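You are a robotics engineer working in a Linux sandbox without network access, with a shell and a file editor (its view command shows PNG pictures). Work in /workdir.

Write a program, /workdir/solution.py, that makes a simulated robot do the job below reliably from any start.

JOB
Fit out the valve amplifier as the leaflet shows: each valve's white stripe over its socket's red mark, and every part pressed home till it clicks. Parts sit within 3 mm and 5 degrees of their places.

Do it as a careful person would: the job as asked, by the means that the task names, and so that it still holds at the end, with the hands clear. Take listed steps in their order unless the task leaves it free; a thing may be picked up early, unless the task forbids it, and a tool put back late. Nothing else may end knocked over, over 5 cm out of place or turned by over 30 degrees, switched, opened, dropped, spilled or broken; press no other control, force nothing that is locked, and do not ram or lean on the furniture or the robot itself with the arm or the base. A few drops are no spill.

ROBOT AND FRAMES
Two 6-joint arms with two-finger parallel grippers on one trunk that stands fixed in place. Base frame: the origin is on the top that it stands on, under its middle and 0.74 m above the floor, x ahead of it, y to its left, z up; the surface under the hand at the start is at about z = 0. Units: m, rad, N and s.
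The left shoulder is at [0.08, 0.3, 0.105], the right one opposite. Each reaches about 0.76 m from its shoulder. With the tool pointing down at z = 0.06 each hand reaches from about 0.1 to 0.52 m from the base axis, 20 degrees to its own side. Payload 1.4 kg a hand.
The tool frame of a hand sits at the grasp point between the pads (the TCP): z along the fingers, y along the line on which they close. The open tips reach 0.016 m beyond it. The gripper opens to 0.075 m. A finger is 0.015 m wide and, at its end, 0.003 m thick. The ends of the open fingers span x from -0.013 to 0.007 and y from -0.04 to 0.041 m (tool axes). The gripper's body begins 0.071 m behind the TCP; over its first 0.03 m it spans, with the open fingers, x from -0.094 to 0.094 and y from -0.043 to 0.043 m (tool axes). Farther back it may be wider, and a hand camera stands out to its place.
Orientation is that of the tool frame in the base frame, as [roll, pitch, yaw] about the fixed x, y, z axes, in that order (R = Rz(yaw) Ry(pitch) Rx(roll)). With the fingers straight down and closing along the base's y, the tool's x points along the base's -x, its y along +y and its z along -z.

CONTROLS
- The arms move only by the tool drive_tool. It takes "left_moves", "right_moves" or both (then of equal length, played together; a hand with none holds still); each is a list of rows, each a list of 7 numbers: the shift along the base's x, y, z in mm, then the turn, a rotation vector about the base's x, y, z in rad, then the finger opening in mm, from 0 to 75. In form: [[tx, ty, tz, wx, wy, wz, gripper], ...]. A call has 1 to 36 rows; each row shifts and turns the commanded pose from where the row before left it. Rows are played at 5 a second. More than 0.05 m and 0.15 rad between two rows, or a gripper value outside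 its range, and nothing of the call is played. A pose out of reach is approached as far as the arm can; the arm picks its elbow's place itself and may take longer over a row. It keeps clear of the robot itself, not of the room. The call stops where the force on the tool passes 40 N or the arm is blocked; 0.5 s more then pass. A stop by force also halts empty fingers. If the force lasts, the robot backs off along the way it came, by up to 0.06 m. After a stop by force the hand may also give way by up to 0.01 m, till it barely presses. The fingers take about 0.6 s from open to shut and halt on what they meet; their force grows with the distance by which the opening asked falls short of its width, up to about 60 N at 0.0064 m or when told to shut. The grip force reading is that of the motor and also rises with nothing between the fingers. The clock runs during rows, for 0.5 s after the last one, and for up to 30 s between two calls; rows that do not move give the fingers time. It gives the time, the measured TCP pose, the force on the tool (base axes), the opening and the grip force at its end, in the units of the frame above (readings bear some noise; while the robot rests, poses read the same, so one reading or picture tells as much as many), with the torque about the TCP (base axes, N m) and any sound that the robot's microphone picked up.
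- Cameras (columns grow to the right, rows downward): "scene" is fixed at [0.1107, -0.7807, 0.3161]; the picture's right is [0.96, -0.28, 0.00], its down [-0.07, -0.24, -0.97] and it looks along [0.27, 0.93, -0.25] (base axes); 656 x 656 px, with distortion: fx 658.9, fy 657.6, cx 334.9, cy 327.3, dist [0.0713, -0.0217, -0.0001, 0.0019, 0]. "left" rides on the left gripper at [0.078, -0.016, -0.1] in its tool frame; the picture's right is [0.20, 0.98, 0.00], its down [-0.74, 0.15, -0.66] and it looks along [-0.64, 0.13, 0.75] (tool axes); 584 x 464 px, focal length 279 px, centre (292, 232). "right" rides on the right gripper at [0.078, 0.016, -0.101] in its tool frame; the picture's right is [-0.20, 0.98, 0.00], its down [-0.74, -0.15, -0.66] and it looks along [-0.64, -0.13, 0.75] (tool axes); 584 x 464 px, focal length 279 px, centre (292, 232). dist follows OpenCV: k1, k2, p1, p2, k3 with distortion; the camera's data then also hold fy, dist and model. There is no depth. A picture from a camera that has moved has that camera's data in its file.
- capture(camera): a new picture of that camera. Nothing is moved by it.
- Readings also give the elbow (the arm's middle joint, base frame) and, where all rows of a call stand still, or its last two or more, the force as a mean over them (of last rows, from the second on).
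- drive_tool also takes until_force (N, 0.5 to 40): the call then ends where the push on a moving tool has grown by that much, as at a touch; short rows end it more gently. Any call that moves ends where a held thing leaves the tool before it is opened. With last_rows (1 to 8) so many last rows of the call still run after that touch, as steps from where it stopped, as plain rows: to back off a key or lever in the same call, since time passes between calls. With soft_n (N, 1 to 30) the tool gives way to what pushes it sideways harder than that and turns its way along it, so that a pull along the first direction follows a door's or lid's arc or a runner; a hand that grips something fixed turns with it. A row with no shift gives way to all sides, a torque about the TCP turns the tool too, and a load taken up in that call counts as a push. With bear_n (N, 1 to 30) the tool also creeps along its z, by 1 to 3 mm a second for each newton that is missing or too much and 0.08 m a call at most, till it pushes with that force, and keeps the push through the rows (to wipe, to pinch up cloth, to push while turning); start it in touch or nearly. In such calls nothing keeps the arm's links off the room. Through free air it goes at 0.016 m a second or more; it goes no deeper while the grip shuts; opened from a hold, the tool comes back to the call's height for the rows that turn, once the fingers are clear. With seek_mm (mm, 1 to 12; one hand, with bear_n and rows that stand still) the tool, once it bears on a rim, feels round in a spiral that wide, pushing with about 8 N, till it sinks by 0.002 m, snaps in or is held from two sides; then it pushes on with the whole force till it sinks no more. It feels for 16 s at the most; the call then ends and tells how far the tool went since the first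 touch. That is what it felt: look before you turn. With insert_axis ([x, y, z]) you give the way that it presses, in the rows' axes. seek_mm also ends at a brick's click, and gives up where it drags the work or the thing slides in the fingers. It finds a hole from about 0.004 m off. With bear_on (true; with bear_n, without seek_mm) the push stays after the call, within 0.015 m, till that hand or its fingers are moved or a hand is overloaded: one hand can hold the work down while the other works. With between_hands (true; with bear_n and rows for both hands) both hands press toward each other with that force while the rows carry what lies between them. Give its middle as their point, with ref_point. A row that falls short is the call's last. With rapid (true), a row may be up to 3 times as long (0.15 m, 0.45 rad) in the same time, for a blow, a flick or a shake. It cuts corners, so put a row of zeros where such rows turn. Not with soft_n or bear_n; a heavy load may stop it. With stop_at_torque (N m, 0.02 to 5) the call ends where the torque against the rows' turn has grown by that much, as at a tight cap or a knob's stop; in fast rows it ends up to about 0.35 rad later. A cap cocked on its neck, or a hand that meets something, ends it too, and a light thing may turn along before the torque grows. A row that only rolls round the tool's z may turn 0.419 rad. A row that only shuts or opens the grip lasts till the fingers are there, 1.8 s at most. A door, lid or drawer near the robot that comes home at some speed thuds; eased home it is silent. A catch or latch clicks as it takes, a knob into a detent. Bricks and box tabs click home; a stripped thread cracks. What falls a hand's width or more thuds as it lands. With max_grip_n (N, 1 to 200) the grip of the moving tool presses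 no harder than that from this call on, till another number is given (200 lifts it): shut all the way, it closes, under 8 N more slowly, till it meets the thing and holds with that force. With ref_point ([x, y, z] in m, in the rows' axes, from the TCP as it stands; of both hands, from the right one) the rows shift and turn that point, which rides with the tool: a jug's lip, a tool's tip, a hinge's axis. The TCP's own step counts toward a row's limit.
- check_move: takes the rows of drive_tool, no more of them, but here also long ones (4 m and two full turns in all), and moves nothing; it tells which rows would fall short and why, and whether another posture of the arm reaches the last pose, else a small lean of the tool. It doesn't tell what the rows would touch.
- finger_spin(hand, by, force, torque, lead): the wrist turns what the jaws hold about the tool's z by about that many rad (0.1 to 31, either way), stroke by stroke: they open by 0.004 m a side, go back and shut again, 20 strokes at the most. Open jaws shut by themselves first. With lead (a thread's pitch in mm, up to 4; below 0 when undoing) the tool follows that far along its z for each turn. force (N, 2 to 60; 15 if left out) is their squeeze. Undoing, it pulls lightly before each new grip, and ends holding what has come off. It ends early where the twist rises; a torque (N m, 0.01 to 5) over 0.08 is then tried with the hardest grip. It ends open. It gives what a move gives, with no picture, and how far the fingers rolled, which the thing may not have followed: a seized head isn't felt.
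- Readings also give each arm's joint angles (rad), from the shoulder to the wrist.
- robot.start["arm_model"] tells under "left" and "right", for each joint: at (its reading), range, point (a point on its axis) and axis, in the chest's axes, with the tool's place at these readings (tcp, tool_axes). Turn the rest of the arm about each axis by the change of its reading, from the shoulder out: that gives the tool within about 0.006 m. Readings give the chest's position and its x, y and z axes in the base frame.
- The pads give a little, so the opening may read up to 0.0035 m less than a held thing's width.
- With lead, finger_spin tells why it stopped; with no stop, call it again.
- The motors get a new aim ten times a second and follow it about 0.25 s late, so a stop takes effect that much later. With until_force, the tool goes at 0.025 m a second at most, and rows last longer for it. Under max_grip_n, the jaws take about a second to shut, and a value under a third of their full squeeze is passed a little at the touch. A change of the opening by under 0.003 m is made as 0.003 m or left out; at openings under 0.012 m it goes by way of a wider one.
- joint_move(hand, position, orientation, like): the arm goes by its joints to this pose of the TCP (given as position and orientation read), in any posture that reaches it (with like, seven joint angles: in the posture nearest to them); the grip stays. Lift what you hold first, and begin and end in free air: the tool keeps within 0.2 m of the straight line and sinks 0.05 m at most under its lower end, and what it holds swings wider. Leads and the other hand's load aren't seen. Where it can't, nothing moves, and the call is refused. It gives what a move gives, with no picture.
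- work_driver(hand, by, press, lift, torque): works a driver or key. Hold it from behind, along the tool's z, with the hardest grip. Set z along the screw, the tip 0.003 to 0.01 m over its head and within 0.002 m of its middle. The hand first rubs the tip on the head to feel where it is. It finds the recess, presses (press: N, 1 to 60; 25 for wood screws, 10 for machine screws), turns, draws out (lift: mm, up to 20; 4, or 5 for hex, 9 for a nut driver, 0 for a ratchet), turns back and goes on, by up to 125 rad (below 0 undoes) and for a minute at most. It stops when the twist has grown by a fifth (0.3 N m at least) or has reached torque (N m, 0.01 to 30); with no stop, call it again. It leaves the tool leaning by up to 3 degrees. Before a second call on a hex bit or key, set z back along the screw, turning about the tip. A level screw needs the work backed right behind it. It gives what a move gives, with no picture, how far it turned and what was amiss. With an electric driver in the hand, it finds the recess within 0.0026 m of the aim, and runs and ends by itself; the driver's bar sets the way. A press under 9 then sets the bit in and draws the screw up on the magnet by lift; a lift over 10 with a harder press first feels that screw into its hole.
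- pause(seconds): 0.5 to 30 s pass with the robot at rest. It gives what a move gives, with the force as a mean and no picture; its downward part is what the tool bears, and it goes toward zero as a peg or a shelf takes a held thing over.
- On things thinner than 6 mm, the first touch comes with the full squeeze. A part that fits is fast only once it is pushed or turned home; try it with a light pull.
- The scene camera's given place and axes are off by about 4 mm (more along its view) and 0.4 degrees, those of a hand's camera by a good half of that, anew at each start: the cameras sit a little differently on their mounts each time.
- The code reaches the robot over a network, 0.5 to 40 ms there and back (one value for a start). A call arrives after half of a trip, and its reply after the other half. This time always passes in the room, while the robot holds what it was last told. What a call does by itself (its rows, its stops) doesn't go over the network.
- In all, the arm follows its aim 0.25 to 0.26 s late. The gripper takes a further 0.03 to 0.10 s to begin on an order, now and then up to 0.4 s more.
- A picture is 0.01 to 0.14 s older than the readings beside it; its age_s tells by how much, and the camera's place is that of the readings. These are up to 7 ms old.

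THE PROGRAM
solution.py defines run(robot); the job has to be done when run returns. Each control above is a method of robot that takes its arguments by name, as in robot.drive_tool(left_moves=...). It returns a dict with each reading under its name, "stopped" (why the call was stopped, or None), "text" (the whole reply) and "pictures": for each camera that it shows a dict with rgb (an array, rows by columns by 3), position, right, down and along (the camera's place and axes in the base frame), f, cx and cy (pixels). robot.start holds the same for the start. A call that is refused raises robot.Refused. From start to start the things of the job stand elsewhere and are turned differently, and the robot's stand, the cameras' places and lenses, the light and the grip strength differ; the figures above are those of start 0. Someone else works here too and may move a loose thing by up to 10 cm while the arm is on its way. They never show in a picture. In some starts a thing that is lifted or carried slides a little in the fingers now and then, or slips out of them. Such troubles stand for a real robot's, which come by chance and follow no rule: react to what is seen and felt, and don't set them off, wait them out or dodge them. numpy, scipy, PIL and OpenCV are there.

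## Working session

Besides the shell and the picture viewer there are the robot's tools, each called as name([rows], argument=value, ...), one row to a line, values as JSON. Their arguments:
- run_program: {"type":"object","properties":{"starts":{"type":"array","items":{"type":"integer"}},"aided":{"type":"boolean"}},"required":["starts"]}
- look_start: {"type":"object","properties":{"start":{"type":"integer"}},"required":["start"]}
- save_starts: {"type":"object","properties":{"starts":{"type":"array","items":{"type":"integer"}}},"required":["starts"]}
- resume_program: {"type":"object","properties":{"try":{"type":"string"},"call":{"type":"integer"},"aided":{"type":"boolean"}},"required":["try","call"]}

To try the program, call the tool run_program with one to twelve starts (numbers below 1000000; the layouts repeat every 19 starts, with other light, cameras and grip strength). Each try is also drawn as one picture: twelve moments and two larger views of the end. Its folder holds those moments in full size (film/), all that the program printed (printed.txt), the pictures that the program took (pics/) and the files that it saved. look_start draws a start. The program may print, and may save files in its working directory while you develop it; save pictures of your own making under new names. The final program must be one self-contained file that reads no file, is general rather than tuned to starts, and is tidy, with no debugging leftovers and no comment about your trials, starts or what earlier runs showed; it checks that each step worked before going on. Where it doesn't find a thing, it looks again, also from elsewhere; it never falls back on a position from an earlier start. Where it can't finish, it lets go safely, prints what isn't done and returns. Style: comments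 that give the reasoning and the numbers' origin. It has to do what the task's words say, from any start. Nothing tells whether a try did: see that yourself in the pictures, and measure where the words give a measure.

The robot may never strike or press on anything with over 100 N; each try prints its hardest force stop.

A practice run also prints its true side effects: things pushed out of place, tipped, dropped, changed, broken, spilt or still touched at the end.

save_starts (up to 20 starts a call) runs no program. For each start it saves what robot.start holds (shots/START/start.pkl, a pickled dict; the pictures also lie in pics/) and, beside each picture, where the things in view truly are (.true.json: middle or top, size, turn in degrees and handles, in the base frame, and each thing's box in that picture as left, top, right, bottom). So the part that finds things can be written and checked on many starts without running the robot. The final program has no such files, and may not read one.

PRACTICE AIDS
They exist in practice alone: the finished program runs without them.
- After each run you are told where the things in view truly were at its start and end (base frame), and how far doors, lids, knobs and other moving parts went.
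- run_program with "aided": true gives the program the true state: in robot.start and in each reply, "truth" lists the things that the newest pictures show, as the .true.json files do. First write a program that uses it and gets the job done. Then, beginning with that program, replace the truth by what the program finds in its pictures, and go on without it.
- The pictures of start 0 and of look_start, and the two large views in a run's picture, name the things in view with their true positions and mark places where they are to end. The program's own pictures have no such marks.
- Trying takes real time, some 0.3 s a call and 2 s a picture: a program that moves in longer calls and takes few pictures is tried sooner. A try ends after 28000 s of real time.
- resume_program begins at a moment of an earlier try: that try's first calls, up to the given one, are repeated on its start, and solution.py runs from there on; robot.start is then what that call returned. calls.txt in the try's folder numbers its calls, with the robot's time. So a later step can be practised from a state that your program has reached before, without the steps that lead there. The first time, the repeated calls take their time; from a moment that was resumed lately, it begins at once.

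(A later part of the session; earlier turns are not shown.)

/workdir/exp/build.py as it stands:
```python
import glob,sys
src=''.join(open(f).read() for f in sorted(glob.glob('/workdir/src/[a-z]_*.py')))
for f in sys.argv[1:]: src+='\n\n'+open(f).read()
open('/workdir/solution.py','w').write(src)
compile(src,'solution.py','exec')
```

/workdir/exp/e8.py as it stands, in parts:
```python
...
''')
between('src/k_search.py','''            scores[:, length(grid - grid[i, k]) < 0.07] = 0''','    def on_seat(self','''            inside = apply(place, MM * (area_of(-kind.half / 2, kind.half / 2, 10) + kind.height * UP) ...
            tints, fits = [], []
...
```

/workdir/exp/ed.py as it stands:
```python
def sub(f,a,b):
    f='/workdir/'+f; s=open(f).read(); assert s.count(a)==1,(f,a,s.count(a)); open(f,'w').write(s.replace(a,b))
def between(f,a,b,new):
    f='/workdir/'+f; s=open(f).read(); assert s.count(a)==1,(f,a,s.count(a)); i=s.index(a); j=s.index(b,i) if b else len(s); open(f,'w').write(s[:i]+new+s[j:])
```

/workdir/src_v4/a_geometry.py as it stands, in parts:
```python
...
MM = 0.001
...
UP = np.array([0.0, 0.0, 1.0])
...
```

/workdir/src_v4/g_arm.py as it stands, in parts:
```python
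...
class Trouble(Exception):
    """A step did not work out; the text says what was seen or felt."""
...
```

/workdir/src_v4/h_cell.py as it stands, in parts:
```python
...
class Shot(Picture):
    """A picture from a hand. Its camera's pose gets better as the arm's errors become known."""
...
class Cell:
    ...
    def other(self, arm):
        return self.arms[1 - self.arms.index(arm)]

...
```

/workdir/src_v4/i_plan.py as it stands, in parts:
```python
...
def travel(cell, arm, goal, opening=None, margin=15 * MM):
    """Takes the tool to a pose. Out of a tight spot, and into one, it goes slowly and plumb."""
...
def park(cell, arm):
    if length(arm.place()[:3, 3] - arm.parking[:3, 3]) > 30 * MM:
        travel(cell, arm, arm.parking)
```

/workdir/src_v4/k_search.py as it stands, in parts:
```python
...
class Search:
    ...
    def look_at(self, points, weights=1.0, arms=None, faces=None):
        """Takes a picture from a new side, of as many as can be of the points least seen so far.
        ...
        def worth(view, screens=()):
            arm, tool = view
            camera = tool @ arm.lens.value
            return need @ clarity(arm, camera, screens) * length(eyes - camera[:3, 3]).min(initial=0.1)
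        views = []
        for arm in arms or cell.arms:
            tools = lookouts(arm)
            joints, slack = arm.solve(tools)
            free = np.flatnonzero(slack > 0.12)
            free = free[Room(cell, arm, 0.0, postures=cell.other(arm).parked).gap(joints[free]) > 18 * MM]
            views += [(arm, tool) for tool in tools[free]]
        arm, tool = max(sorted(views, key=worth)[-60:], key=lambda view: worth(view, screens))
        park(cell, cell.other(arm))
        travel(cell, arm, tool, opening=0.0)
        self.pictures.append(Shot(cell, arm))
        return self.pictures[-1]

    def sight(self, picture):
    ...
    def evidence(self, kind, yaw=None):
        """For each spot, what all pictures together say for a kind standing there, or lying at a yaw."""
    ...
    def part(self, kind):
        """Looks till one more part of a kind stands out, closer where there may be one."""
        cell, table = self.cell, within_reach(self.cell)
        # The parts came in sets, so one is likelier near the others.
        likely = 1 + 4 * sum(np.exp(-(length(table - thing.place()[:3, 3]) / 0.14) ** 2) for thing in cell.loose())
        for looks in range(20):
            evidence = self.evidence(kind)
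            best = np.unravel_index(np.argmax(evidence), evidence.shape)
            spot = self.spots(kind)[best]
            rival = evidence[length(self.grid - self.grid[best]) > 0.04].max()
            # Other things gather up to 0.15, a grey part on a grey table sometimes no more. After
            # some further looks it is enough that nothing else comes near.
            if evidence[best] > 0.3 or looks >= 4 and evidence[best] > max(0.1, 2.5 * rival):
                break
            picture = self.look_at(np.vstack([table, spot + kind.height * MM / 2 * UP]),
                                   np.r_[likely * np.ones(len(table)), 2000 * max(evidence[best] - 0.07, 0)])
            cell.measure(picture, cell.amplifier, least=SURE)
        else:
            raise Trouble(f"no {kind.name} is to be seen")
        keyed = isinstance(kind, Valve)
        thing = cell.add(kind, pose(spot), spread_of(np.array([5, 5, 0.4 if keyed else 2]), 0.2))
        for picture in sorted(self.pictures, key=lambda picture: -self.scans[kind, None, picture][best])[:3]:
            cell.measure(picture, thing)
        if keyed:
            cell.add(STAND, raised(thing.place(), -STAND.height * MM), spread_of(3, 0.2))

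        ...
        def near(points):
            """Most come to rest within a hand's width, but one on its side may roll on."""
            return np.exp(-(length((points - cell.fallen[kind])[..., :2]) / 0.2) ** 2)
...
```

```bash
cd /workdir && python3 - <<'E'
import re,glob,numpy as np
rows=[]
for f in sorted(glob.glob('runs/0[2-5]*_start*/log.txt')):
    if f.startswith(('runs/044','runs/045','runs/046')): continue
    seq=[]
    L=open(f).read().split('\n')
    groups=[];cur=[]
    for l in L:
        m=re.match(r'\s+evid (\w+)\s+\w*\s*(\d+) ([\d.-]+) \[\s*([-\d.]+)\s+([-\d.]+)\s+[-\d.]+\s*\](?: way \d+)? rival ([\d.-]+)',l)
        if m:
            k,n,e,x,y,r=m.groups(); row=(k,int(n),float(e),float(x),float(y),float(r))
            if cur and (cur[-1][0]!=k or row[1]!=cur[-1][1]+1): groups.append(cur);cur=[]
            cur.append(row)
    if cur: groups.append(cur)
    for g in groups:
        fx,fy=g[-1][3:5]
        for i,row in enumerate(g[:-1]):
            rows.append((row[0],row[2],row[5],np.hypot(row[3]-fx,row[4]-fy)<25,len(g),f))
print(len(rows))
import collections
for lo,hi in ((0,0.02),(0.02,0.04),(0.04,0.071),(0.071,0.12),(0.12,0.3)):
    for a,b in ((0,1.5),(1.5,2.5),(2.5,1e9)):
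        s=[r for r in rows if lo<=r[1]<hi and a<=r[1]/max(r[2],0.005)<b]
        print(lo,hi,a,b,len(s),'right',sum(r[3] for r in s))
print(collections.Counter((r[4]) for r in rows if True).most_common())
print(sorted({(r[4],r[5],r[0]) for r in rows if r[4]>8})[-15:])
E
```

```text
130
0 0.02 0 1.5 3 right 0
0 0.02 1.5 2.5 0 right 0
0 0.02 2.5 1000000000.0 0 right 0
0.02 0.04 0 1.5 3 right 1
0.02 0.04 1.5 2.5 16 right 9
0.02 0.04 2.5 1000000000.0 2 right 0
0.04 0.071 0 1.5 13 right 4
0.04 0.071 1.5 2.5 7 right 3
0.04 0.071 2.5 1000000000.0 15 right 9
0.071 0.12 0 1.5 5 right 1
0.071 0.12 1.5 2.5 3 right 2
0.071 0.12 2.5 1000000000.0 7 right 6
0.12 0.3 0 1.5 8 right 1
0.12 0.3 1.5 2.5 11 right 11
0.12 0.3 2.5 1000000000.0 34 right 34
[(2, 33), (3, 22), (5, 20), (4, 15), (6, 10), (10, 9), (9, 8), (8, 7), (7, 6)]
[(9, 'runs/050_start3007/log.txt', 'silver'), (10, 'runs/050_start3007/log.txt', 'silver')]
```

```bash
cd /workdir && python3 - <<'E'
import sys; sys.path.insert(0,'exp')
from ed import *
sub('src/k_search.py','''            # Other things gather up to 0.15, a grey part on a grey table sometimes no more. After
            # some further looks it is enough that nothing else comes near.
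            if evidence[best] > 0.3 or looks >= 4 and evidence[best] > max(0.1, 2.5 * rival):
                break
            picture = self.look_at(np.vstack([table, spot + kind.height * MM / 2 * UP]),
                                   np.r_[likely * np.ones(len(table)), 2000 * max(evidence[best] - 0.07, 0)])
''','''            # Other things gather up to 0.15, a grey part on a grey table sometimes no more, and less
            # by an arm's foot, which only the other hand can see. After some further looks it is
            # enough that nothing else comes near.
            if evidence[best] > 0.3 or looks >= 4 and evidence[best] > max(min(0.1, 1 / looks), 2.5 * rival):
                break
            promise = 2000 * max(evidence[best] - min(0.07, 1.5 * rival), 0)
            picture = self.look_at(np.vstack([table, spot + kind.height * MM / 2 * UP]),
                                   np.r_[likely * np.ones(len(table)), promise])
''')
sub('src/k_search.py','''        arm, tool = max(sorted(views, key=worth)[-60:], key=lambda view: worth(view, screens))
        park(cell, cell.other(arm))
        travel(cell, arm, tool, opening=0.0)
        self.pictures.append(Shot(cell, arm))
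        return self.pictures[-1]
''','''        for arm, tool in sorted(sorted(views, key=worth)[-60:], key=lambda view: -worth(view, screens))[:4]:
            with suppress(NoWay):
                park(cell, cell.other(arm))
                travel(cell, arm, tool, opening=0.0)
                self.pictures.append(Shot(cell, arm))
                return self.pictures[-1]
        raise Trouble("the hands get nowhere to look from")
''')
import re,glob,numpy as np,collections
F=collections.defaultdict(list); stops=[]
for f in sorted(glob.glob('runs/0[2-5]*_start*/log.txt')):
    name=None
    for l in open(f):
        if l.startswith('====='): name=l[6:].split(' t=')[0]
        m=re.search(r'F \[([^\]]*)\]',l)
        if m and 'snap' in l: F[name].append(float(m[1].split()[2]))
        if m and 'stopped' in l and 'force' in l.split('stopped')[1]: stops.append((f,name,l.strip()[:230]))
for k,v in F.items(): print(k,len(v),np.percentile(v,[0,10,50,90,99,100]).round(1))
for s in stops[-12:]: print(s)
E
```

```text
first large valve 76 [16.5 17.  18.1 21.5 22.1 22.5]
second large valve 76 [16.4 17.2 18.6 20.9 23.2 24.9]
small valve 74 [16.6 17.5 19.8 25.6 30.7 32.2]
shield can 73 [13.  15.  17.9 20.  28.5 28.9]
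first guard 70 [14.3 15.6 18.6 19.4 22.9 26.3]
second guard 70 [14.8 16.3 19.  20.6 27.9 28.7]
balance knob 76 [11.5 13.4 15.6 17.  22.6 31.5]
volume knob 69 [12.6 14.5 16.4 19.1 20.  20.1]
```

```bash
cd /workdir && python3 - <<'E'
def seq(r):
    L=[l.split() for l in open(f'runs/{r}/calls.txt')]
    out=[];t0=0
    for l in L:
        t=float(l[1]); out.append(('%s:C'%l[0]) if l[3]=='capture' else '%.1f'%(t-t0)); t0=t
    return out
a=seq('049_start3008'); print(' '.join(a[55:330]))
E
ls runs/049_start3008/pics | grep png | tr '\n' ' '; sed -n 255,275p runs/050_start3008/log.txt | cut -c1-170
```

```text
5.2 57:C 58:C 1.4 0.9 61:C 62:C 2.8 1.7 2.5 1.7 1.5 1.6 1.5 2.3 1.1 1.1 1.9 6.0 1.2 2.7 77:C 1.3 1.9 80:C 1.2 1.7 1.3 84:C 2.6 4.0 5.8 88:C 89:C 1.5 0.9 92:C 93:C 2.9 1.7 2.5 1.7 1.5 1.6 1.5 0.8 2.3 1.2 1.1 1.9 2.8 4.9 1.2 3.5 110:C 1.2 1.9 113:C 1.1 1.7 1.3 117:C 2.7 4.0 4.8 121:C 122:C 1.6 0.9 1.0 126:C 127:C 3.0 1.7 2.5 1.7 1.5 1.5 1.5 1.5 2.3 1.1 1.1 1.6 5.1 1.9 3.2 143:C 1.3 1.9 146:C 1.2 0.9 0.9 0.9 1.5 1.4 153:C 2.5 3.4 4.3 157:C 158:C 1.6 1.0 0.9 0.9 0.9 2.9 165:C 166:C 3.1 1.7 1.5 1.6 2.3 1.1 0.9 1.5 6.0 1.6 2.9 1.3 179:C 1.5 1.5 182:C 1.2 0.9 0.9 1.7 1.4 188:C 2.7 3.7 5.4 192:C 193:C 1.6 0.9 0.9 0.9 0.9 3.9 200:C 201:C 3.1 1.7 2.6 1.7 1.5 1.5 2.3 1.1 1.1 1.8 2.7 3.9 4.5 1.1 216:C 1.2 1.5 219:C 1.4 0.9 1.5 1.3 224:C 2.9 4.4 3.2 228:C 229:C 1.8 0.9 1.0 0.9 0.9 3.9 236:C 237:C 3.2 1.7 2.5 1.7 2.6 1.7 1.5 1.5 1.5 2.3 1.2 1.1 1.7 2.2 4.9 3.0 1.1 255:C 1.1 0.9 0.9 0.9 260:C 1.1 0.9 0.9 1.0 0.9 1.3 1.3 268:C 7.5 2.1 5.2 272:C 273:C 1.8 1.1 0.9 0.9 0.9 0.9 280:C 281:C 3.2 1.7 1.5 1.3 2.5 1.8 1.5 1.5 2.3 1.1 1.1 1.4 3.5 6.8 3.5 1.1 298:C 1.3 1.1 301:C 1.0 1.3 1.4 305:C 3.2 5.4 4.3 309:C 310:C 1.9 0.9 0.9 0.9 0.9 316:C 317:C 3.4 1.7 1.5 1.5 2.3 1.1 1.1 1.4 4.1 2.0 7.8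 0.9
000_left.png 000_right.png 000_scene.png 005_left.png 007_right.png 010_left.png 013_left.png 017_right.png 019_right.png 022_right.png 026_left.png 028_left.png 031_left.png 035_right.png 039_left.png 042_left.png 044_left.png 047_left.png 049_left.png 053_right.png 057_left.png 060_left.png 063_left.png 067_left.png 072_left.png 073_right.png 077_left.png 078_right.png 095_left.png 099_left.png 103_left.png 108_left.png 109_right.png 112_left.png 113_right.png 133_left.png 136_left.png 140_left.png 145_left.png 146_right.png 150_left.png 151_right.png 169_left.png 172_left.png 179_left.png 184_left.png 185_right.png 192_left.png 193_right.png 208_left.png 211_left.png 217_left.png 222_left.png 223_right.png 230_left.png 231_right.png 247_right.png 251_right.png 256_right.png 260_right.png 261_left.png 269_right.png 270_left.png 289_left.png 294_left.png 302_left.png 307_left.png 308_right.png 315_left.png 316_right.png 334_right.png 337_right.png 341_right.png 346_right.png 347_left.png 353_right.png 354_left.png   #141 l 2 [379.4 126.8 121.7] F [0.5 0.4 0.3] w24.3 
  #142 l 2 [379.4 126.9 118.3] F [ 0.2 -0.6  0.9] w24.3 
  see #143 l amplifier 0.62 219  sur [-0.5  0.7  0.1  0.3  0.  -0. ] [387.  122.7   0.1] y-118.9 l0.1 | T [375. 122.   0.] -119.0 0
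  see #143 l large val 0.66 114  sur [ 0.3  0.7 -0.   0.3 -0.3 -0.1] [350.8  65.   62.4] y-118.8 l0.4 | T [339.  64.  48.] -119.0 0
  see #143 l large val 0.66 118  sur [-0.3  0.4 -0.1 -0.1  0.1  0.4] [416.8 184.2  62.3] y-119.1 l0.4 | T [405. 183.  48.] -119.0 0
  see #143 l small val 0.67 74  sur [ 0.1 -0.5  0.5  0.6 -0.   0.1] rel [ 0.9  0.1 20.8] y0.0 l0.6 T [ 0.6  0.9 19. ] y0 l3
  see #144 r amplifier 0.71 319  sur [ 0.4 -0.4  0.3  0.1 -0.1  0. ] [387.  122.7   0.1] y-118.9 l0.1 | T [375. 122.   0.] -119.0 0
  see #144 r large val 0.67 121  sur [-0.5  0.4 -0.1  0.1  0.3 -0.2] [350.8  65.1  62.4] y-118.8 l0.3 | T [339.  64.  48.] -119.0 0
  see #144 r large val 0.82 134  sur [-0.1 -0.1  0.1  0.   0.1 -0.1] [416.8 184.2  62.4] y-119.1 l0.4 | T [405. 183.  48.] -119.0 0
  see #144 r small val 0.77 93  sur [ 0.3 -0.9  0.4 -0.6  1.3  0. ] rel [ 0.8 -0.2 20.9] y0.0 l0.6 T [ 0.6  0.9 19. ] y0 l3
  #145 l 10 [380.9 127.5 110.8] F [-0.6  0.1  0. ] w24.3 
  #146 l 6 [380.8 127.8 107.2] F [ 2.  -0.9  6.4] w24.3 
  #147 l 5 [380.5 128.8 103.2] F [ 1.  -0.4 11.8] w24.3 
   in [-0.2 -0.5  5.9] y0.1 l0.6 depth 8.1
  #148 l 5 [379.2 129.2 101.8] F [-0.7  0.9 17. ] w24.3 
  #149 l 5 [377.  130.9  95.9] F [-0.2 -0.  18.9] w24.3 
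  #150 l 5 [376.6 131.7  93.6] F [-1.9  1.1 26.4] w24.3 
  #151 l 5 [375.6 132.7  89.2] F [-3.2  1.5 28.3] w24.3 {'heard': 'snap'}
  #152 l 16 [380.4 127.7  98.4] F [-3.8  1.   4.8] w24.3 
  #153 l 3 [380.2 127.6  98.6] F [-0.4 -0.3  1.2] w24.3 
  #154 l 2 [380.2 127.6  98.6] F [-0.   0.1  0.6] w36.3 
```

```bash
cd /workdir && cat > solution.py <<'E'
def run(robot):
    print(robot.start["text"][:1500])
E
```

```text
(no output)
```

resume_program(try="049_start3008", call=101)

```text
start 3008: the program ran to its end; ended at 257 s after 0 calls; force stops 1, the hardest at 40 N; side effects: amp power is still touched; picture: runs/051_start3008/film.png
truly, at the start (base frame, m): valve amplifier middle [0.375, 0.122, 0.048], turned -119.0 degrees; large valve middle [0.459, 0.371, 0.059], turned -93.0 degrees; large valve middle [0.389, 0.375, 0.059], turned -93.0 degrees; small valve middle [0.319, 0.379, 0.044], turned -93.0 degrees; shield can middle [0.325, -0.145, 0.047], turned -90.0 degrees; valve guard middle [0.48, -0.145, 0.062], turned -90.0 degrees; valve guard middle [0.4, -0.145, 0.062], turned -90.0 degrees; volume knob middle [0.116, -0.16, 0.01], turned -113.0 degrees; balance knob middle [0.244, 0.383, 0.014], turned -93.0 degrees; valve tray middle [0.354, 0.377, 0.01], turned -93.0 degrees; teal t-shirt middle [0.369, -0.432, 0.05], its own corners (two of the hem, then the upper outer ends) [[0.326, -0.53, 0.006], [0.345, -0.498, 0.005], [0.409, -0.528, 0.035], [0.394, -0.528, 0.008]], the middle of its top edge [0.391, -0.373, 0.083], 12% lying open; washing basket middle [0.375, -0.428, 0.035], turned 180.0 degrees; guard tray middle [0.37, -0.145, 0.007], turned -90.0 degrees; amplifier leaflet middle [0.622, 0.159, 0.133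], turned -90.0 degrees
truly, at the end (base frame, m): valve amplifier middle [0.375, 0.122, 0.048], turned -119.0 degrees; large valve middle [0.34, 0.064, 0.102], turned -119.0 degrees; large valve middle [0.405, 0.183, 0.102], turned -119.0 degrees; small valve middle [0.319, 0.379, 0.044], turned -93.0 degrees; valve guard middle [0.4, -0.145, 0.062], turned -90.0 degrees; volume knob middle [0.116, -0.16, 0.01], turned -113.0 degrees; balance knob middle [0.244, 0.383, 0.014], turned -93.0 degrees; guard tray middle [0.37, -0.145, 0.007], turned -90.0 degrees; amplifier leaflet middle [0.622, 0.159, 0.133], turned -90.0 degrees; valve tray middle [0.354, 0.377, 0.01], turned -93.0 degrees
time: 256.9
left_position: [0.3427, 0.0701, 0.1102]
left_orientation: [-3.1, 0.461, 1.981]
left_wrist_force: [0.2, -0.3, 0.7]
left_moment: [-0.08, -0.03, 0.0]
left_gripper_width: 0.0345
left_finger_force: 41.0
left_joint angles: [0.618, 0.147, 0.0, 1.738, 0.874, 1.302, -0.501]
left_elbow: [0.108, 0.2661, 0.3659]
right_position: [0.2028, 0.03, 0.1742]
right_orientation: [3.091, 0.679, -2.021]
right_wrist_force: [-0.3, 0.3, 1.2]
right_moment: [0.02, 0.02, 0.0]
right_gripper_width: 0.0
right_finger_force: 40.1
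right_joint angles: [1.145, -0.108, 0.0, 1.836, 0.735, 1.536, 0.019]
right_elbow: [0.0559, -0.3083, 0.367]
left joints allow a turn about the tool's z of: [1.571, -2.618]
chest position: [0.0001, 0.0001, 0.1049]
chest axes: [[1.0, 0.0, 0.0], [0.0, 1.0, 0.0], [0.0, 0.0, 1.0]]
heard: snap
stops so far: 1, the hardest at 40 N
stopped in row 2 (left hand): the force on the tool passed its limit at 40 N (the readings are from after the stop); the commanded pose is now the measured one
```

resume_program(try="049_start3008", call=100)

```text
start 3008: the program ran to its end; ended at 256 s after 0 calls; force stops 0; side effects: amp power is still touched; picture: runs/052_start3008/film.png
truly, at the start (base frame, m): valve amplifier middle [0.375, 0.122, 0.048], turned -119.0 degrees; large valve middle [0.459, 0.371, 0.059], turned -93.0 degrees; large valve middle [0.389, 0.375, 0.059], turned -93.0 degrees; small valve middle [0.319, 0.379, 0.044], turned -93.0 degrees; shield can middle [0.325, -0.145, 0.047], turned -90.0 degrees; valve guard middle [0.48, -0.145, 0.062], turned -90.0 degrees; valve guard middle [0.4, -0.145, 0.062], turned -90.0 degrees; volume knob middle [0.116, -0.16, 0.01], turned -113.0 degrees; balance knob middle [0.244, 0.383, 0.014], turned -93.0 degrees; valve tray middle [0.354, 0.377, 0.01], turned -93.0 degrees; teal t-shirt middle [0.369, -0.432, 0.05], its own corners (two of the hem, then the upper outer ends) [[0.326, -0.53, 0.006], [0.345, -0.498, 0.005], [0.409, -0.528, 0.035], [0.394, -0.528, 0.008]], the middle of its top edge [0.391, -0.373, 0.083], 12% lying open; washing basket middle [0.375, -0.428, 0.035], turned 180.0 degrees; guard tray middle [0.37, -0.145, 0.007], turned -90.0 degrees; amplifier leaflet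 middle [0.622, 0.159, 0.133], turned -90.0 degrees
truly, at the end (base frame, m): valve amplifier middle [0.375, 0.122, 0.048], turned -119.0 degrees; large valve middle [0.339, 0.064, 0.105], turned -119.0 degrees; large valve middle [0.405, 0.183, 0.102], turned -119.0 degrees; small valve middle [0.319, 0.379, 0.044], turned -93.0 degrees; valve guard middle [0.4, -0.145, 0.062], turned -90.0 degrees; volume knob middle [0.116, -0.16, 0.01], turned -113.0 degrees; balance knob middle [0.244, 0.383, 0.014], turned -93.0 degrees; guard tray middle [0.37, -0.145, 0.007], turned -90.0 degrees; amplifier leaflet middle [0.622, 0.159, 0.133], turned -90.0 degrees; valve tray middle [0.354, 0.377, 0.01], turned -93.0 degrees
time: 256.1
left_position: [0.3423, 0.0728, 0.112]
left_orientation: [-3.107, 0.449, 1.98]
left_wrist_force: [-0.9, 0.5, 18.7]
left_mean force: [-0.75, 0.47, 18.67]
left_moment: [0.02, -0.05, 0.01]
left_gripper_width: 0.0345
left_finger_force: 40.7
left_joint angles: [0.618, 0.147, 0.0, 1.73, 0.892, 1.312, -0.504]
left_elbow: [0.1081, 0.2658, 0.3659]
right_position: [0.2021, 0.0306, 0.1743]
right_orientation: [3.089, 0.679, -2.021]
right_wrist_force: [0.3, 0.5, 0.3]
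right_mean force: [0.2, -0.32, -0.07]
right_moment: [-0.03, -0.02, 0.01]
right_gripper_width: 0.0
right_finger_force: 41.2
right_joint angles: [1.145, -0.108, 0.0, 1.836, 0.735, 1.536, 0.019]
right_elbow: [0.0562, -0.3082, 0.3671]
left joints allow a turn about the tool's z of: [1.571, -2.618]
chest position: [0.0001, 0.0001, 0.1049]
chest axes: [[1.0, 0.0, 0.0002], [0.0, 1.0, 0.0], [-0.0002, 0.0, 1.0]]
```

```bash
cd /workdir && python3 exp/build.py exp/dev.py
```

```text
(no output)
```

run_program(starts=[3007,252,271,290,251,253], aided=true)

```text
start 3007: the program ran to its end; ended at 836 s after 400 calls; force stops 0; side effects: none; picture: runs/053_start3007/film.png
truly, at the start (base frame, m): valve amplifier middle [0.328, 0.073, 0.048], turned -179.0 degrees; large valve middle [0.463, 0.275, 0.059], turned -84.0 degrees; large valve middle [0.393, 0.268, 0.059], turned -84.0 degrees; small valve middle [0.324, 0.26, 0.044], turned -84.0 degrees; shield can middle [0.329, -0.287, 0.047], turned -90.0 degrees; valve guard middle [0.484, -0.287, 0.062], turned -90.0 degrees; valve guard middle [0.404, -0.287, 0.062], turned -90.0 degrees; volume knob middle [0.161, -0.301, 0.01], turned 9.0 degrees; balance knob middle [0.249, 0.252, 0.014], turned -84.0 degrees; valve tray middle [0.358, 0.264, 0.01], turned -84.0 degrees; guard tray middle [0.374, -0.287, 0.007], turned -90.0 degrees; teal t-shirt middle [0.369, -0.532, 0.05], its own corners (two of the hem, then the upper outer ends) [[0.326, -0.63, 0.006], [0.345, -0.598, 0.005], [0.409, -0.628, 0.035], [0.394, -0.628, 0.008]], the middle of its top edge [0.391, -0.473, 0.083], 12% lying open; washing basket middle [0.375, -0.528, 0.035], turned 180.0 degrees; amplifier leaflet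 middle [0.631, 0.014, 0.133], turned -90.0 degrees
truly, at the end (base frame, m): valve amplifier middle [0.328, 0.073, 0.048], turned -179.0 degrees; large valve middle [0.26, 0.075, 0.102], turned -179.0 degrees; large valve middle [0.396, 0.078, 0.102], turned -179.0 degrees; small valve middle [0.328, 0.077, 0.087], turned -179.0 degrees; shield can middle [0.328, 0.077, 0.089], turned 1.0 degrees; valve guard middle [0.26, 0.075, 0.104], turned -39.0 degrees; valve guard middle [0.396, 0.078, 0.104], turned -59.0 degrees; volume knob middle [0.291, 0.128, 0.059], turned 92.0 degrees; balance knob middle [0.363, 0.129, 0.059], turned -32.0 degrees; teal t-shirt middle [0.369, -0.532, 0.05], its own corners (two of the hem, then the upper outer ends) [[0.326, -0.63, 0.006], [0.345, -0.598, 0.005], [0.409, -0.628, 0.035], [0.394, -0.628, 0.008]], the middle of its top edge [0.391, -0.473, 0.083], 12% lying open; washing basket middle [0.375, -0.528, 0.035], turned 180.0 degrees; valve tray middle [0.358, 0.264, 0.01], turned -84.0 degrees; guard tray middle [0.374, -0.287, 0.007], turned -90.0 degrees
All parts have clicked home.

start 252: the program ran to its end; ended at 749 s after 386 calls; force stops 0; side effects: none; picture: runs/053_start252/film.png
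truly, at the start (base frame, m): valve amplifier middle [0.328, 0.073, 0.048], turned -179.0 degrees; large valve middle [0.463, 0.275, 0.059], turned -84.0 degrees; large valve middle [0.393, 0.268, 0.059], turned -84.0 degrees; small valve middle [0.324, 0.26, 0.044], turned -84.0 degrees; shield can middle [0.329, -0.287, 0.047], turned -90.0 degrees; valve guard middle [0.484, -0.287, 0.062], turned -90.0 degrees; valve guard middle [0.404, -0.287, 0.062], turned -90.0 degrees; volume knob middle [0.161, -0.301, 0.01], turned 9.0 degrees; balance knob middle [0.249, 0.252, 0.014], turned -84.0 degrees; valve tray middle [0.358, 0.264, 0.01], turned -84.0 degrees; guard tray middle [0.374, -0.287, 0.007], turned -90.0 degrees; teal t-shirt middle [0.369, -0.532, 0.05], its own corners (two of the hem, then the upper outer ends) [[0.326, -0.63, 0.006], [0.345, -0.598, 0.005], [0.409, -0.628, 0.035], [0.394, -0.628, 0.008]], the middle of its top edge [0.391, -0.473, 0.083], 12% lying open; washing basket middle [0.375, -0.528, 0.035], turned 180.0 degrees; amplifier leaflet middle [0.631, 0.014, 0.133], turned -90.0 degrees
truly, at the end (base frame, m): valve amplifier middle [0.328, 0.073, 0.048], turned -179.0 degrees; large valve middle [0.26, 0.075, 0.102], turned -179.0 degrees; large valve middle [0.396, 0.078, 0.102], turned -179.0 degrees; small valve middle [0.328, 0.076, 0.087], turned -179.0 degrees; shield can middle [0.328, 0.077, 0.089], turned 7.0 degrees; valve guard middle [0.26, 0.075, 0.104], turned -28.0 degrees; valve guard middle [0.396, 0.078, 0.104], turned -58.0 degrees; volume knob middle [0.291, 0.128, 0.059], turned 101.0 degrees; balance knob middle [0.363, 0.129, 0.059], turned -32.0 degrees; teal t-shirt middle [0.369, -0.532, 0.05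], its own corners (two of the hem, then the upper outer ends) [[0.326, -0.63, 0.006], [0.345, -0.598, 0.005], [0.409, -0.628, 0.035], [0.394, -0.628, 0.008]], the middle of its top edge [0.391, -0.473, 0.083], 12% lying open; washing basket middle [0.375, -0.528, 0.035], turned 180.0 degrees; valve tray middle [0.358, 0.264, 0.01], turned -84.0 degrees; guard tray middle [0.374, -0.287, 0.007], turned -90.0 degrees
All parts have clicked home.

start 271: the program ran to its end; ended at 712 s after 365 calls; force stops 0; side effects: none; picture: runs/053_start271/film.png
truly, at the start (base frame, m): valve amplifier middle [0.328, 0.073, 0.048], turned -179.0 degrees; large valve middle [0.463, 0.275, 0.059], turned -84.0 degrees; large valve middle [0.393, 0.268, 0.059], turned -84.0 degrees; small valve middle [0.324, 0.26, 0.044], turned -84.0 degrees; shield can middle [0.329, -0.287, 0.047], turned -90.0 degrees; valve guard middle [0.484, -0.287, 0.062], turned -90.0 degrees; valve guard middle [0.404, -0.287, 0.062], turned -90.0 degrees; volume knob middle [0.161, -0.301, 0.01], turned 9.0 degrees; balance knob middle [0.249, 0.252, 0.014], turned -84.0 degrees; valve tray middle [0.358, 0.264, 0.01], turned -84.0 degrees; guard tray middle [0.374, -0.287, 0.007], turned -90.0 degrees; teal t-shirt middle [0.369, -0.532, 0.05], its own corners (two of the hem, then the upper outer ends) [[0.326, -0.63, 0.006], [0.345, -0.598, 0.005], [0.409, -0.628, 0.035], [0.394, -0.628, 0.008]], the middle of its top edge [0.391, -0.473, 0.083], 12% lying open; washing basket middle [0.375, -0.528, 0.035], turned 180.0 degrees; amplifier leaflet middle [0.631, 0.014, 0.133], turned -90.0 degrees
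truly, at the end (base frame, m): valve amplifier middle [0.328, 0.073, 0.048], turned -179.0 degrees; large valve middle [0.26, 0.076, 0.102], turned -179.0 degrees; large valve middle [0.396, 0.078, 0.102], turned -179.0 degrees; small valve middle [0.328, 0.076, 0.087], turned -179.0 degrees; shield can middle [0.328, 0.077, 0.089], turned 2.0 degrees; valve guard middle [0.26, 0.075, 0.104], turned 22.0 degrees; valve guard middle [0.396, 0.078, 0.104], turned -58.0 degrees; volume knob middle [0.291, 0.128, 0.059], turned 70.0 degrees; balance knob middle [0.363, 0.129, 0.059], turned -1.0 degrees; teal t-shirt middle [0.369, -0.532, 0.05], its own corners (two of the hem, then the upper outer ends) [[0.326, -0.63, 0.006], [0.345, -0.598, 0.005], [0.409, -0.628, 0.035], [0.394, -0.628, 0.008]], the middle of its top edge [0.391, -0.473, 0.083], 12% lying open; washing basket middle [0.375, -0.528, 0.035], turned 180.0 degrees; valve tray middle [0.358, 0.264, 0.01], turned -84.0 degrees; guard tray middle [0.374, -0.287, 0.007], turned -90.0 degrees
All parts have clicked home.

start 290: the program ran to its end; ended at 1364 s after 649 calls; force stops 0; side effects: none; picture: runs/053_start290/film.png
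truly, at the start (base frame, m): valve amplifier middle [0.328, 0.073, 0.048], turned -179.0 degrees; large valve middle [0.463, 0.275, 0.059], turned -84.0 degrees; large valve middle [0.393, 0.268, 0.059], turned -84.0 degrees; small valve middle [0.324, 0.26, 0.044], turned -84.0 degrees; shield can middle [0.329, -0.287, 0.047], turned -90.0 degrees; valve guard middle [0.484, -0.287, 0.062], turned -90.0 degrees; valve guard middle [0.404, -0.287, 0.062], turned -90.0 degrees; volume knob middle [0.161, -0.301, 0.01], turned 9.0 degrees; balance knob middle [0.249, 0.252, 0.014], turned -84.0 degrees; valve tray middle [0.358, 0.264, 0.01], turned -84.0 degrees; guard tray middle [0.374, -0.287, 0.007], turned -90.0 degrees; teal t-shirt middle [0.369, -0.532, 0.05], its own corners (two of the hem, then the upper outer ends) [[0.326, -0.63, 0.006], [0.345, -0.598, 0.005], [0.409, -0.628, 0.035], [0.394, -0.628, 0.008]], the middle of its top edge [0.391, -0.473, 0.083], 12% lying open; washing basket middle [0.375, -0.528, 0.035], turned 180.0 degrees; amplifier leaflet middle [0.631, 0.014, 0.133], turned -90.0 degrees
truly, at the end (base frame, m): valve amplifier middle [0.328, 0.073, 0.048], turned -179.0 degrees; large valve middle [0.26, 0.075, 0.102], turned -179.0 degrees; large valve middle [0.396, 0.078, 0.102], turned -179.0 degrees; small valve middle [0.328, 0.077, 0.087], turned -179.0 degrees; shield can middle [0.328, 0.077, 0.089], turned 8.0 degrees; valve guard middle [0.26, 0.075, 0.104], turned 21.0 degrees; valve guard middle [0.396, 0.078, 0.104], turned -59.0 degrees; volume knob middle [0.291, 0.128, 0.059], turned 81.0 degrees; balance knob middle [0.363, 0.129, 0.059], turned 47.0 degrees; teal t-shirt middle [0.369, -0.532, 0.05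], its own corners (two of the hem, then the upper outer ends) [[0.326, -0.63, 0.006], [0.345, -0.598, 0.005], [0.409, -0.628, 0.035], [0.394, -0.628, 0.008]], the middle of its top edge [0.391, -0.473, 0.083], 12% lying open; washing basket middle [0.375, -0.528, 0.035], turned 180.0 degrees; guard tray middle [0.374, -0.287, 0.007], turned -90.0 degrees; valve tray middle [0.358, 0.264, 0.01], turned -84.0 degrees
Looking again, since the brass knob is not where it was.
Looking again, since the balance knob does not find its way in.
All parts have clicked home.

start 251: the program ran to its end; ended at 701 s after 367 calls; force stops 0; side effects: none; picture: runs/053_start251/film.png
truly, at the start (base frame, m): valve amplifier middle [0.347, 0.035, 0.048], turned -180.0 degrees; large valve middle [0.47, 0.318, 0.059], turned -89.0 degrees; large valve middle [0.4, 0.317, 0.059], turned -89.0 degrees; small valve middle [0.33, 0.316, 0.044], turned -89.0 degrees; shield can middle [0.318, -0.218, 0.047], turned -88.0 degrees; valve guard middle [0.473, -0.213, 0.062], turned -88.0 degrees; valve guard middle [0.393, -0.215, 0.062], turned -88.0 degrees; volume knob middle [0.231, -0.33, 0.01], turned -170.0 degrees; balance knob middle [0.255, 0.315, 0.014], turned -89.0 degrees; valve tray middle [0.365, 0.316, 0.01], turned -89.0 degrees; guard tray middle [0.363, -0.216, 0.007], turned -88.0 degrees; teal t-shirt middle [0.369, -0.532, 0.05], its own corners (two of the hem, then the upper outer ends) [[0.326, -0.63, 0.006], [0.345, -0.598, 0.005], [0.409, -0.628, 0.035], [0.394, -0.628, 0.008]], the middle of its top edge [0.391, -0.473, 0.083], 12% lying open; washing basket middle [0.375, -0.528, 0.035], turned 180.0 degrees; amplifier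 leaflet middle [0.63, 0.025, 0.133], turned -91.0 degrees
truly, at the end (base frame, m): valve amplifier middle [0.347, 0.035, 0.048], turned -180.0 degrees; large valve middle [0.278, 0.038, 0.102], turned -180.0 degrees; large valve middle [0.415, 0.039, 0.102], turned -180.0 degrees; small valve middle [0.347, 0.039, 0.087], turned -180.0 degrees; shield can middle [0.346, 0.039, 0.089], turned 2.0 degrees; valve guard middle [0.278, 0.038, 0.104], turned -57.0 degrees; valve guard middle [0.414, 0.039, 0.104], turned -38.0 degrees; volume knob middle [0.31, 0.09, 0.059], turned -50.0 degrees; balance knob middle [0.382, 0.091, 0.059], turned -9.0 degrees; teal t-shirt middle [0.369, -0.532, 0.05], its own corners (two of the hem, then the upper outer ends) [[0.326, -0.63, 0.006], [0.345, -0.598, 0.005], [0.409, -0.628, 0.035], [0.394, -0.628, 0.008]], the middle of its top edge [0.391, -0.473, 0.083], 12% lying open; valve tray middle [0.364, 0.316, 0.01], turned -89.0 degrees; washing basket middle [0.375, -0.528, 0.035], turned 180.0 degrees; guard tray middle [0.363, -0.216, 0.007], turned -88.0 degrees
All parts have clicked home.

start 253: the program ran to its end; ended at 638 s after 325 calls; force stops 0; side effects: none; picture: runs/053_start253/film.png
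truly, at the start (base frame, m): valve amplifier middle [0.375, 0.122, 0.048], turned -119.0 degrees; large valve middle [0.459, 0.371, 0.059], turned -93.0 degrees; large valve middle [0.389, 0.375, 0.059], turned -93.0 degrees; small valve middle [0.319, 0.379, 0.044], turned -93.0 degrees; shield can middle [0.325, -0.145, 0.047], turned -90.0 degrees; valve guard middle [0.48, -0.145, 0.062], turned -90.0 degrees; valve guard middle [0.4, -0.145, 0.062], turned -90.0 degrees; volume knob middle [0.116, -0.16, 0.01], turned -113.0 degrees; balance knob middle [0.244, 0.383, 0.014], turned -93.0 degrees; valve tray middle [0.354, 0.377, 0.01], turned -93.0 degrees; teal t-shirt middle [0.369, -0.432, 0.05], its own corners (two of the hem, then the upper outer ends) [[0.326, -0.53, 0.006], [0.345, -0.498, 0.005], [0.409, -0.528, 0.035], [0.394, -0.528, 0.008]], the middle of its top edge [0.391, -0.373, 0.083], 12% lying open; washing basket middle [0.375, -0.428, 0.035], turned 180.0 degrees; guard tray middle [0.37, -0.145, 0.007], turned -90.0 degrees; amplifier leaflet middle [0.622, 0.159, 0.133], turned -90.0 degrees
truly, at the end (base frame, m): valve amplifier middle [0.375, 0.122, 0.048], turned -119.0 degrees; large valve middle [0.339, 0.064, 0.102], turned -119.0 degrees; large valve middle [0.405, 0.183, 0.102], turned -119.0 degrees; shield can middle [0.372, 0.124, 0.089], turned -99.0 degrees; valve guard middle [0.339, 0.064, 0.104], turned -69.0 degrees; valve guard middle [0.405, 0.183, 0.104], turned -113.0 degrees; volume knob middle [0.309, 0.117, 0.059], turned -2.0 degrees; balance knob middle [0.344, 0.18, 0.059], turned -150.0 degrees; teal t-shirt middle [0.369, -0.432, 0.05], its own corners (two of the hem, then the upper outer ends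) [[0.326, -0.53, 0.006], [0.345, -0.498, 0.005], [0.409, -0.528, 0.035], [0.394, -0.528, 0.008]], the middle of its top edge [0.391, -0.373, 0.083], 12% lying open; washing basket middle [0.375, -0.428, 0.035], turned 180.0 degrees; valve tray middle [0.354, 0.377, 0.01], turned -93.0 degrees; guard tray middle [0.37, -0.145, 0.007], turned -90.0 degrees
All parts have clicked home.
```

```bash
cd /workdir && for s in 3007 252 271 290; do grep "evid silver" runs/053_start$s/log.txt | head -14 | awk '{printf "%s:%s/%s ",$3,$4,$NF}'; echo; done; n=$(grep -n "does not find" runs/053_start290/log.txt | head -1 | cut -d: -f1); awk -v n=$n 'NR<=n && NR>n-260' runs/053_start290/log.txt | grep -v "see #.* \(amplifier\|guard\|shield\|large\|small\|tray\|washing\)" | grep -v "^  #" | cut -c1-175 | tail -75
```

```text
9:0.02/0.00 10:0.02/0.00 11:0.00/0.00 12:0.03/0.02 13:0.03/0.02 14:0.03/0.02 15:0.03/0.02 16:0.03/0.02 17:0.02/0.01 18:0.04/0.01 19:0.04/0.01 20:0.04/0.01 21:0.04/0.01 22:0.04/0.02 
9:0.04/0.00 10:0.00/0.00 11:0.00/0.00 12:0.07/0.01 13:0.14/0.00 
8:0.02/0.01 9:0.02/0.01 10:0.02/0.01 11:0.02/0.01 12:0.14/0.01 
9:0.02/0.01 10:0.02/0.01 11:0.11/0.02 12:0.24/0.01 13:0.37/0.01 5:0.01/0.00 6:0.02/0.01 7:0.02/0.01 8:0.01/0.00 9:0.01/0.00 10:0.14/0.01 3:0.03/0.02 4:0.03/0.02 5:0.03/0.02 
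  evid silver 9 0.01 [ 37. 424.   2.] way 0 rival 0.00 
  evid silver 10 0.14 [ 157. -305.    2.] way 0 rival 0.01 
  see #286 l silver kn 0.70 54  sur [-3.8 -2.3 -1.5 -0.3  0.2 -0.1] [ 154.2 -305.9    1.5] y0.0 l0.0 | T [ 161. -301.    0.] 9.0 0
  see #264 l silver kn 0.63 41  sur [ 1.6  0.9 -3.6  0.   0.   0.1] [ 154.5 -305.8    1. ] y-0.0 l0.1 | T [ 161. -301.    0.] 9.0 0
== trays tray ['[348.6 260.1  -0.3] y96.6 l0.1', '[ 367.1 -292.1   -0.5] y90.0 l0.2']
== trays washing basket ['[ 369.7 -533.6   -0.2] y0.3 l0.2']
===== balance knob t=628
== take left cost 2.0 tilt -10 heading 270 put 250
  see #295 l brass kno 0.86 54  sur [-2.6  2.2 -0.6  0.1 -0.1  0. ] [252.7 288.5   4.1] y-0.0 l0.0 | T [262. 292.   4.] -85.0 0
  see #298 l brass kno 0.82 51  sur [-0.3 -0.2 -1.2  0.2  0.  -0. ] [252.8 288.5   3.8] y-0.0 l0.0 | T [262. 292.   4.] -85.0 0
  see #302 l brass kno 0.85 53  sur [ 0.4 -0.5  0.4  0.3 -0.5 -0.1] rel [  99.5 -166.6  -18.6] y178.3 l0.7 T [ 100.2 -165.2  -18. ] y94 l0
  see #306 l brass kno 0.83 51  sur [ 0.1  0.3  0.6 -0.2 -0.2 -0. ] rel [ 0.  -0.3 37.7] y-20.3 l0.5 T [ 0.   0.6 40. ] y-104 l0
  see #307 r brass kno 0.81 26  sur [-0.4  2.   2.8 -0.4  0.  -0. ] rel [ 0.2  1.  40.2] y-20.3 l0.6 T [ 0.   0.6 40. ] y-104 l0
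  see #312 l brass kno 0.79 49  sur [ 0.2 -0.9 -1.6  0.1 -0.2 -0. ] rel [-0.6 -0.9 17.5] y-20.0 l0.2 T [-1.  -1.4 18. ] y-104 l0
  see #313 r brass kno 0.77 25  sur [-0.4  1.   0.6 -0.5 -0.  -0. ] rel [-0.6 -0.3 18.2] y-20.1 l0.3 T [-1.  -1.4 18. ] y-104 l0
   rim [-0.1 -0.8 12.1] y-20.1 l0.1 depth -0.1
   rim [-0.7  0.1 12. ] y-20.4 l0.2 depth -0.0
   rim [-0.3 -0.2 11.5] y-20.3 l0.2 depth 0.5
  see #321 l brass kno 0.77 48  sur [ 0.2 -1.1 -1.7  0.2 -0.1 -0. ] rel [ 0.7 -1.6 12.7] y-20.2 l0.5 T [-0.  -1.4 13. ] y-104 l1
  see #322 r brass kno 0.72 22  sur [ 0.1  1.2  1.6 -0.4  0.  -0. ] rel [ 0.7 -1.  13.8] y-20.3 l0.4 T [-0.  -1.4 13. ] y-104 l1
   rim [-0.7 -0.4 11.7] y-20.3 l0.2 depth 0.3
   rim [-0.  -0.4  9.7] y-19.9 l0.3 depth 2.3
   rim [ 0.5  0.1 10. ] y-20.0 l0.3 depth 2.0
  see #334 l brass kno 0.79 49  sur [ 0.3 -1.  -3.4  0.2 -0.  -0. ] rel [ 0.5  0.7 15.2] y-19.9 l0.4 T [ 0.   0.6 14. ] y-104 l1
  see #335 r brass kno 0.82 26  sur [-0.8 -1.2 -2.4  0.1 -0.   0. ] rel [ 0.5  0.1 13.9] y-19.8 l0.4 T [ 0.   0.6 14. ] y-104 l1
   rim [ 1.5  0.5 12.1] y-20.0 l0.4 depth -0.1
   rim [1.  0.  9.8] y-20.2 l0.3 depth 2.2
   rim [ 0.9 -0.4 10.5] y-20.3 l0.2 depth 1.5
  see #347 l brass kno 0.81 50  sur [ 0.1 -0.4 -2.2  0.1 -0.1 -0. ] rel [ 0.4  1.  16.1] y-20.2 l0.8 T [ 0.   0.6 16. ] y-104 l1
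  see #348 r brass kno 0.82 25  sur [-1.3 -0.7 -1.2 -0.1 -0.  -0. ] rel [ 0.4  0.9 15.7] y-20.2 l0.7 T [ 0.   0.6 16. ] y-104 l1
   rim [-1.7 -1.2 11.7] y-20.2 l0.2 depth 0.3
   rim [ 1.4 -2.7 11.4] y-20.2 l0.4 depth 0.6
   rim [ 0.9 -2.  11.3] y-20.4 l0.2 depth 0.7
  see #356 l brass kno 0.79 49  sur [ 0.1 -0.3 -1.   0.  -0.  -0. ] rel [-1.1  1.6 19.7] y-20.4 l0.9 T [-1.   1.6 20. ] y-105 l1
  see #357 r brass kno 0.78 26  sur [ 0.4  1.6  2.1 -0.3  0.  -0. ] rel [-0.9  2.4 21. ] y-20.5 l0.9 T [-1.   1.6 20. ] y-105 l1
   rim [ 0.  -1.5 12.4] y-20.4 l0.2 depth -0.4
   rim [ 2.3 -2.2 11.6] y-20.3 l0.3 depth 0.4
   rim [ 0.4 -2.1 11.8] y-20.4 l0.2 depth 0.2
  see #365 l brass kno 0.80 50  sur [ 0.2 -1.2 -1.8  0.   0.  -0. ] rel [-1.1 -0.9 17.2] y-20.4 l0.8 T [-1.  -1.4 17. ] y-104 l1
  see #366 r brass kno 0.80 24  sur [-1.5 -1.1 -0.9  0.  -0.   0. ] rel [-1.2 -1.1 17.1] y-20.4 l0.8 T [-1.  -1.4 17. ] y-104 l1
   rim [ 1.4 -5.3 11.1] y-20.2 l0.3 depth 0.9
   rim [ 0.8 -3.8 11.5] y-20.0 l0.4 depth 0.5
   rim [-0.7 -2.8 11.2] y-20.1 l0.3 depth 0.8
  see #374 l brass kno 0.80 50  sur [ 0.2 -0.4 -1.5  0.  -0.   0. ] rel [-0.2 -0.8 15.5] y-20.0 l0.3 T [-1.  -0.4 16. ] y-104 l1
  see #375 r brass kno 0.71 24  sur [-1.   0.2  0.5 -0.3 -0.1 -0. ] rel [-0.2 -0.4 16.2] y-20.0 l0.2 T [-1.  -0.4 16. ] y-104 l1
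   rim [ 3.8 -3.4 11.4] y-20.0 l0.3 depth 0.6
   rim [ 0.3  0.6 13.3] y-20.0 l0.3 depth -1.3
   rim [ 1.1 -2.2 11. ] y-20.3 l0.5 depth 1.0
  see #385 l brass kno 0.80 50  sur [ 0.2 -0.8 -1.1 -0.   0.   0. ] rel [-2.2  1.8 24.3] y-20.1 l1.0 T [-2.   1.7 25. ] y-104 l1
  see #386 r brass kno 0.72 23  sur [-0.4  1.8  1.2 -0.3 -0.1 -0. ] rel [-2.   2.8 25.5] y-20.2 l0.9 T [-2.   1.7 25. ] y-104 l1
   rim [ 7.  -8.4 12.6] y-20.0 l2.2 depth -0.6
   rim [ 1.8 -6.7 12.6] y-20.0 l2.3 depth -0.6
   rim [  6.6 -10.3  12.5] y-20.4 l2.3 depth -0.5
== TROUBLE ('the balance knob does not find its way in',) ['run', 'fit_part', 'run', 'enter']
```

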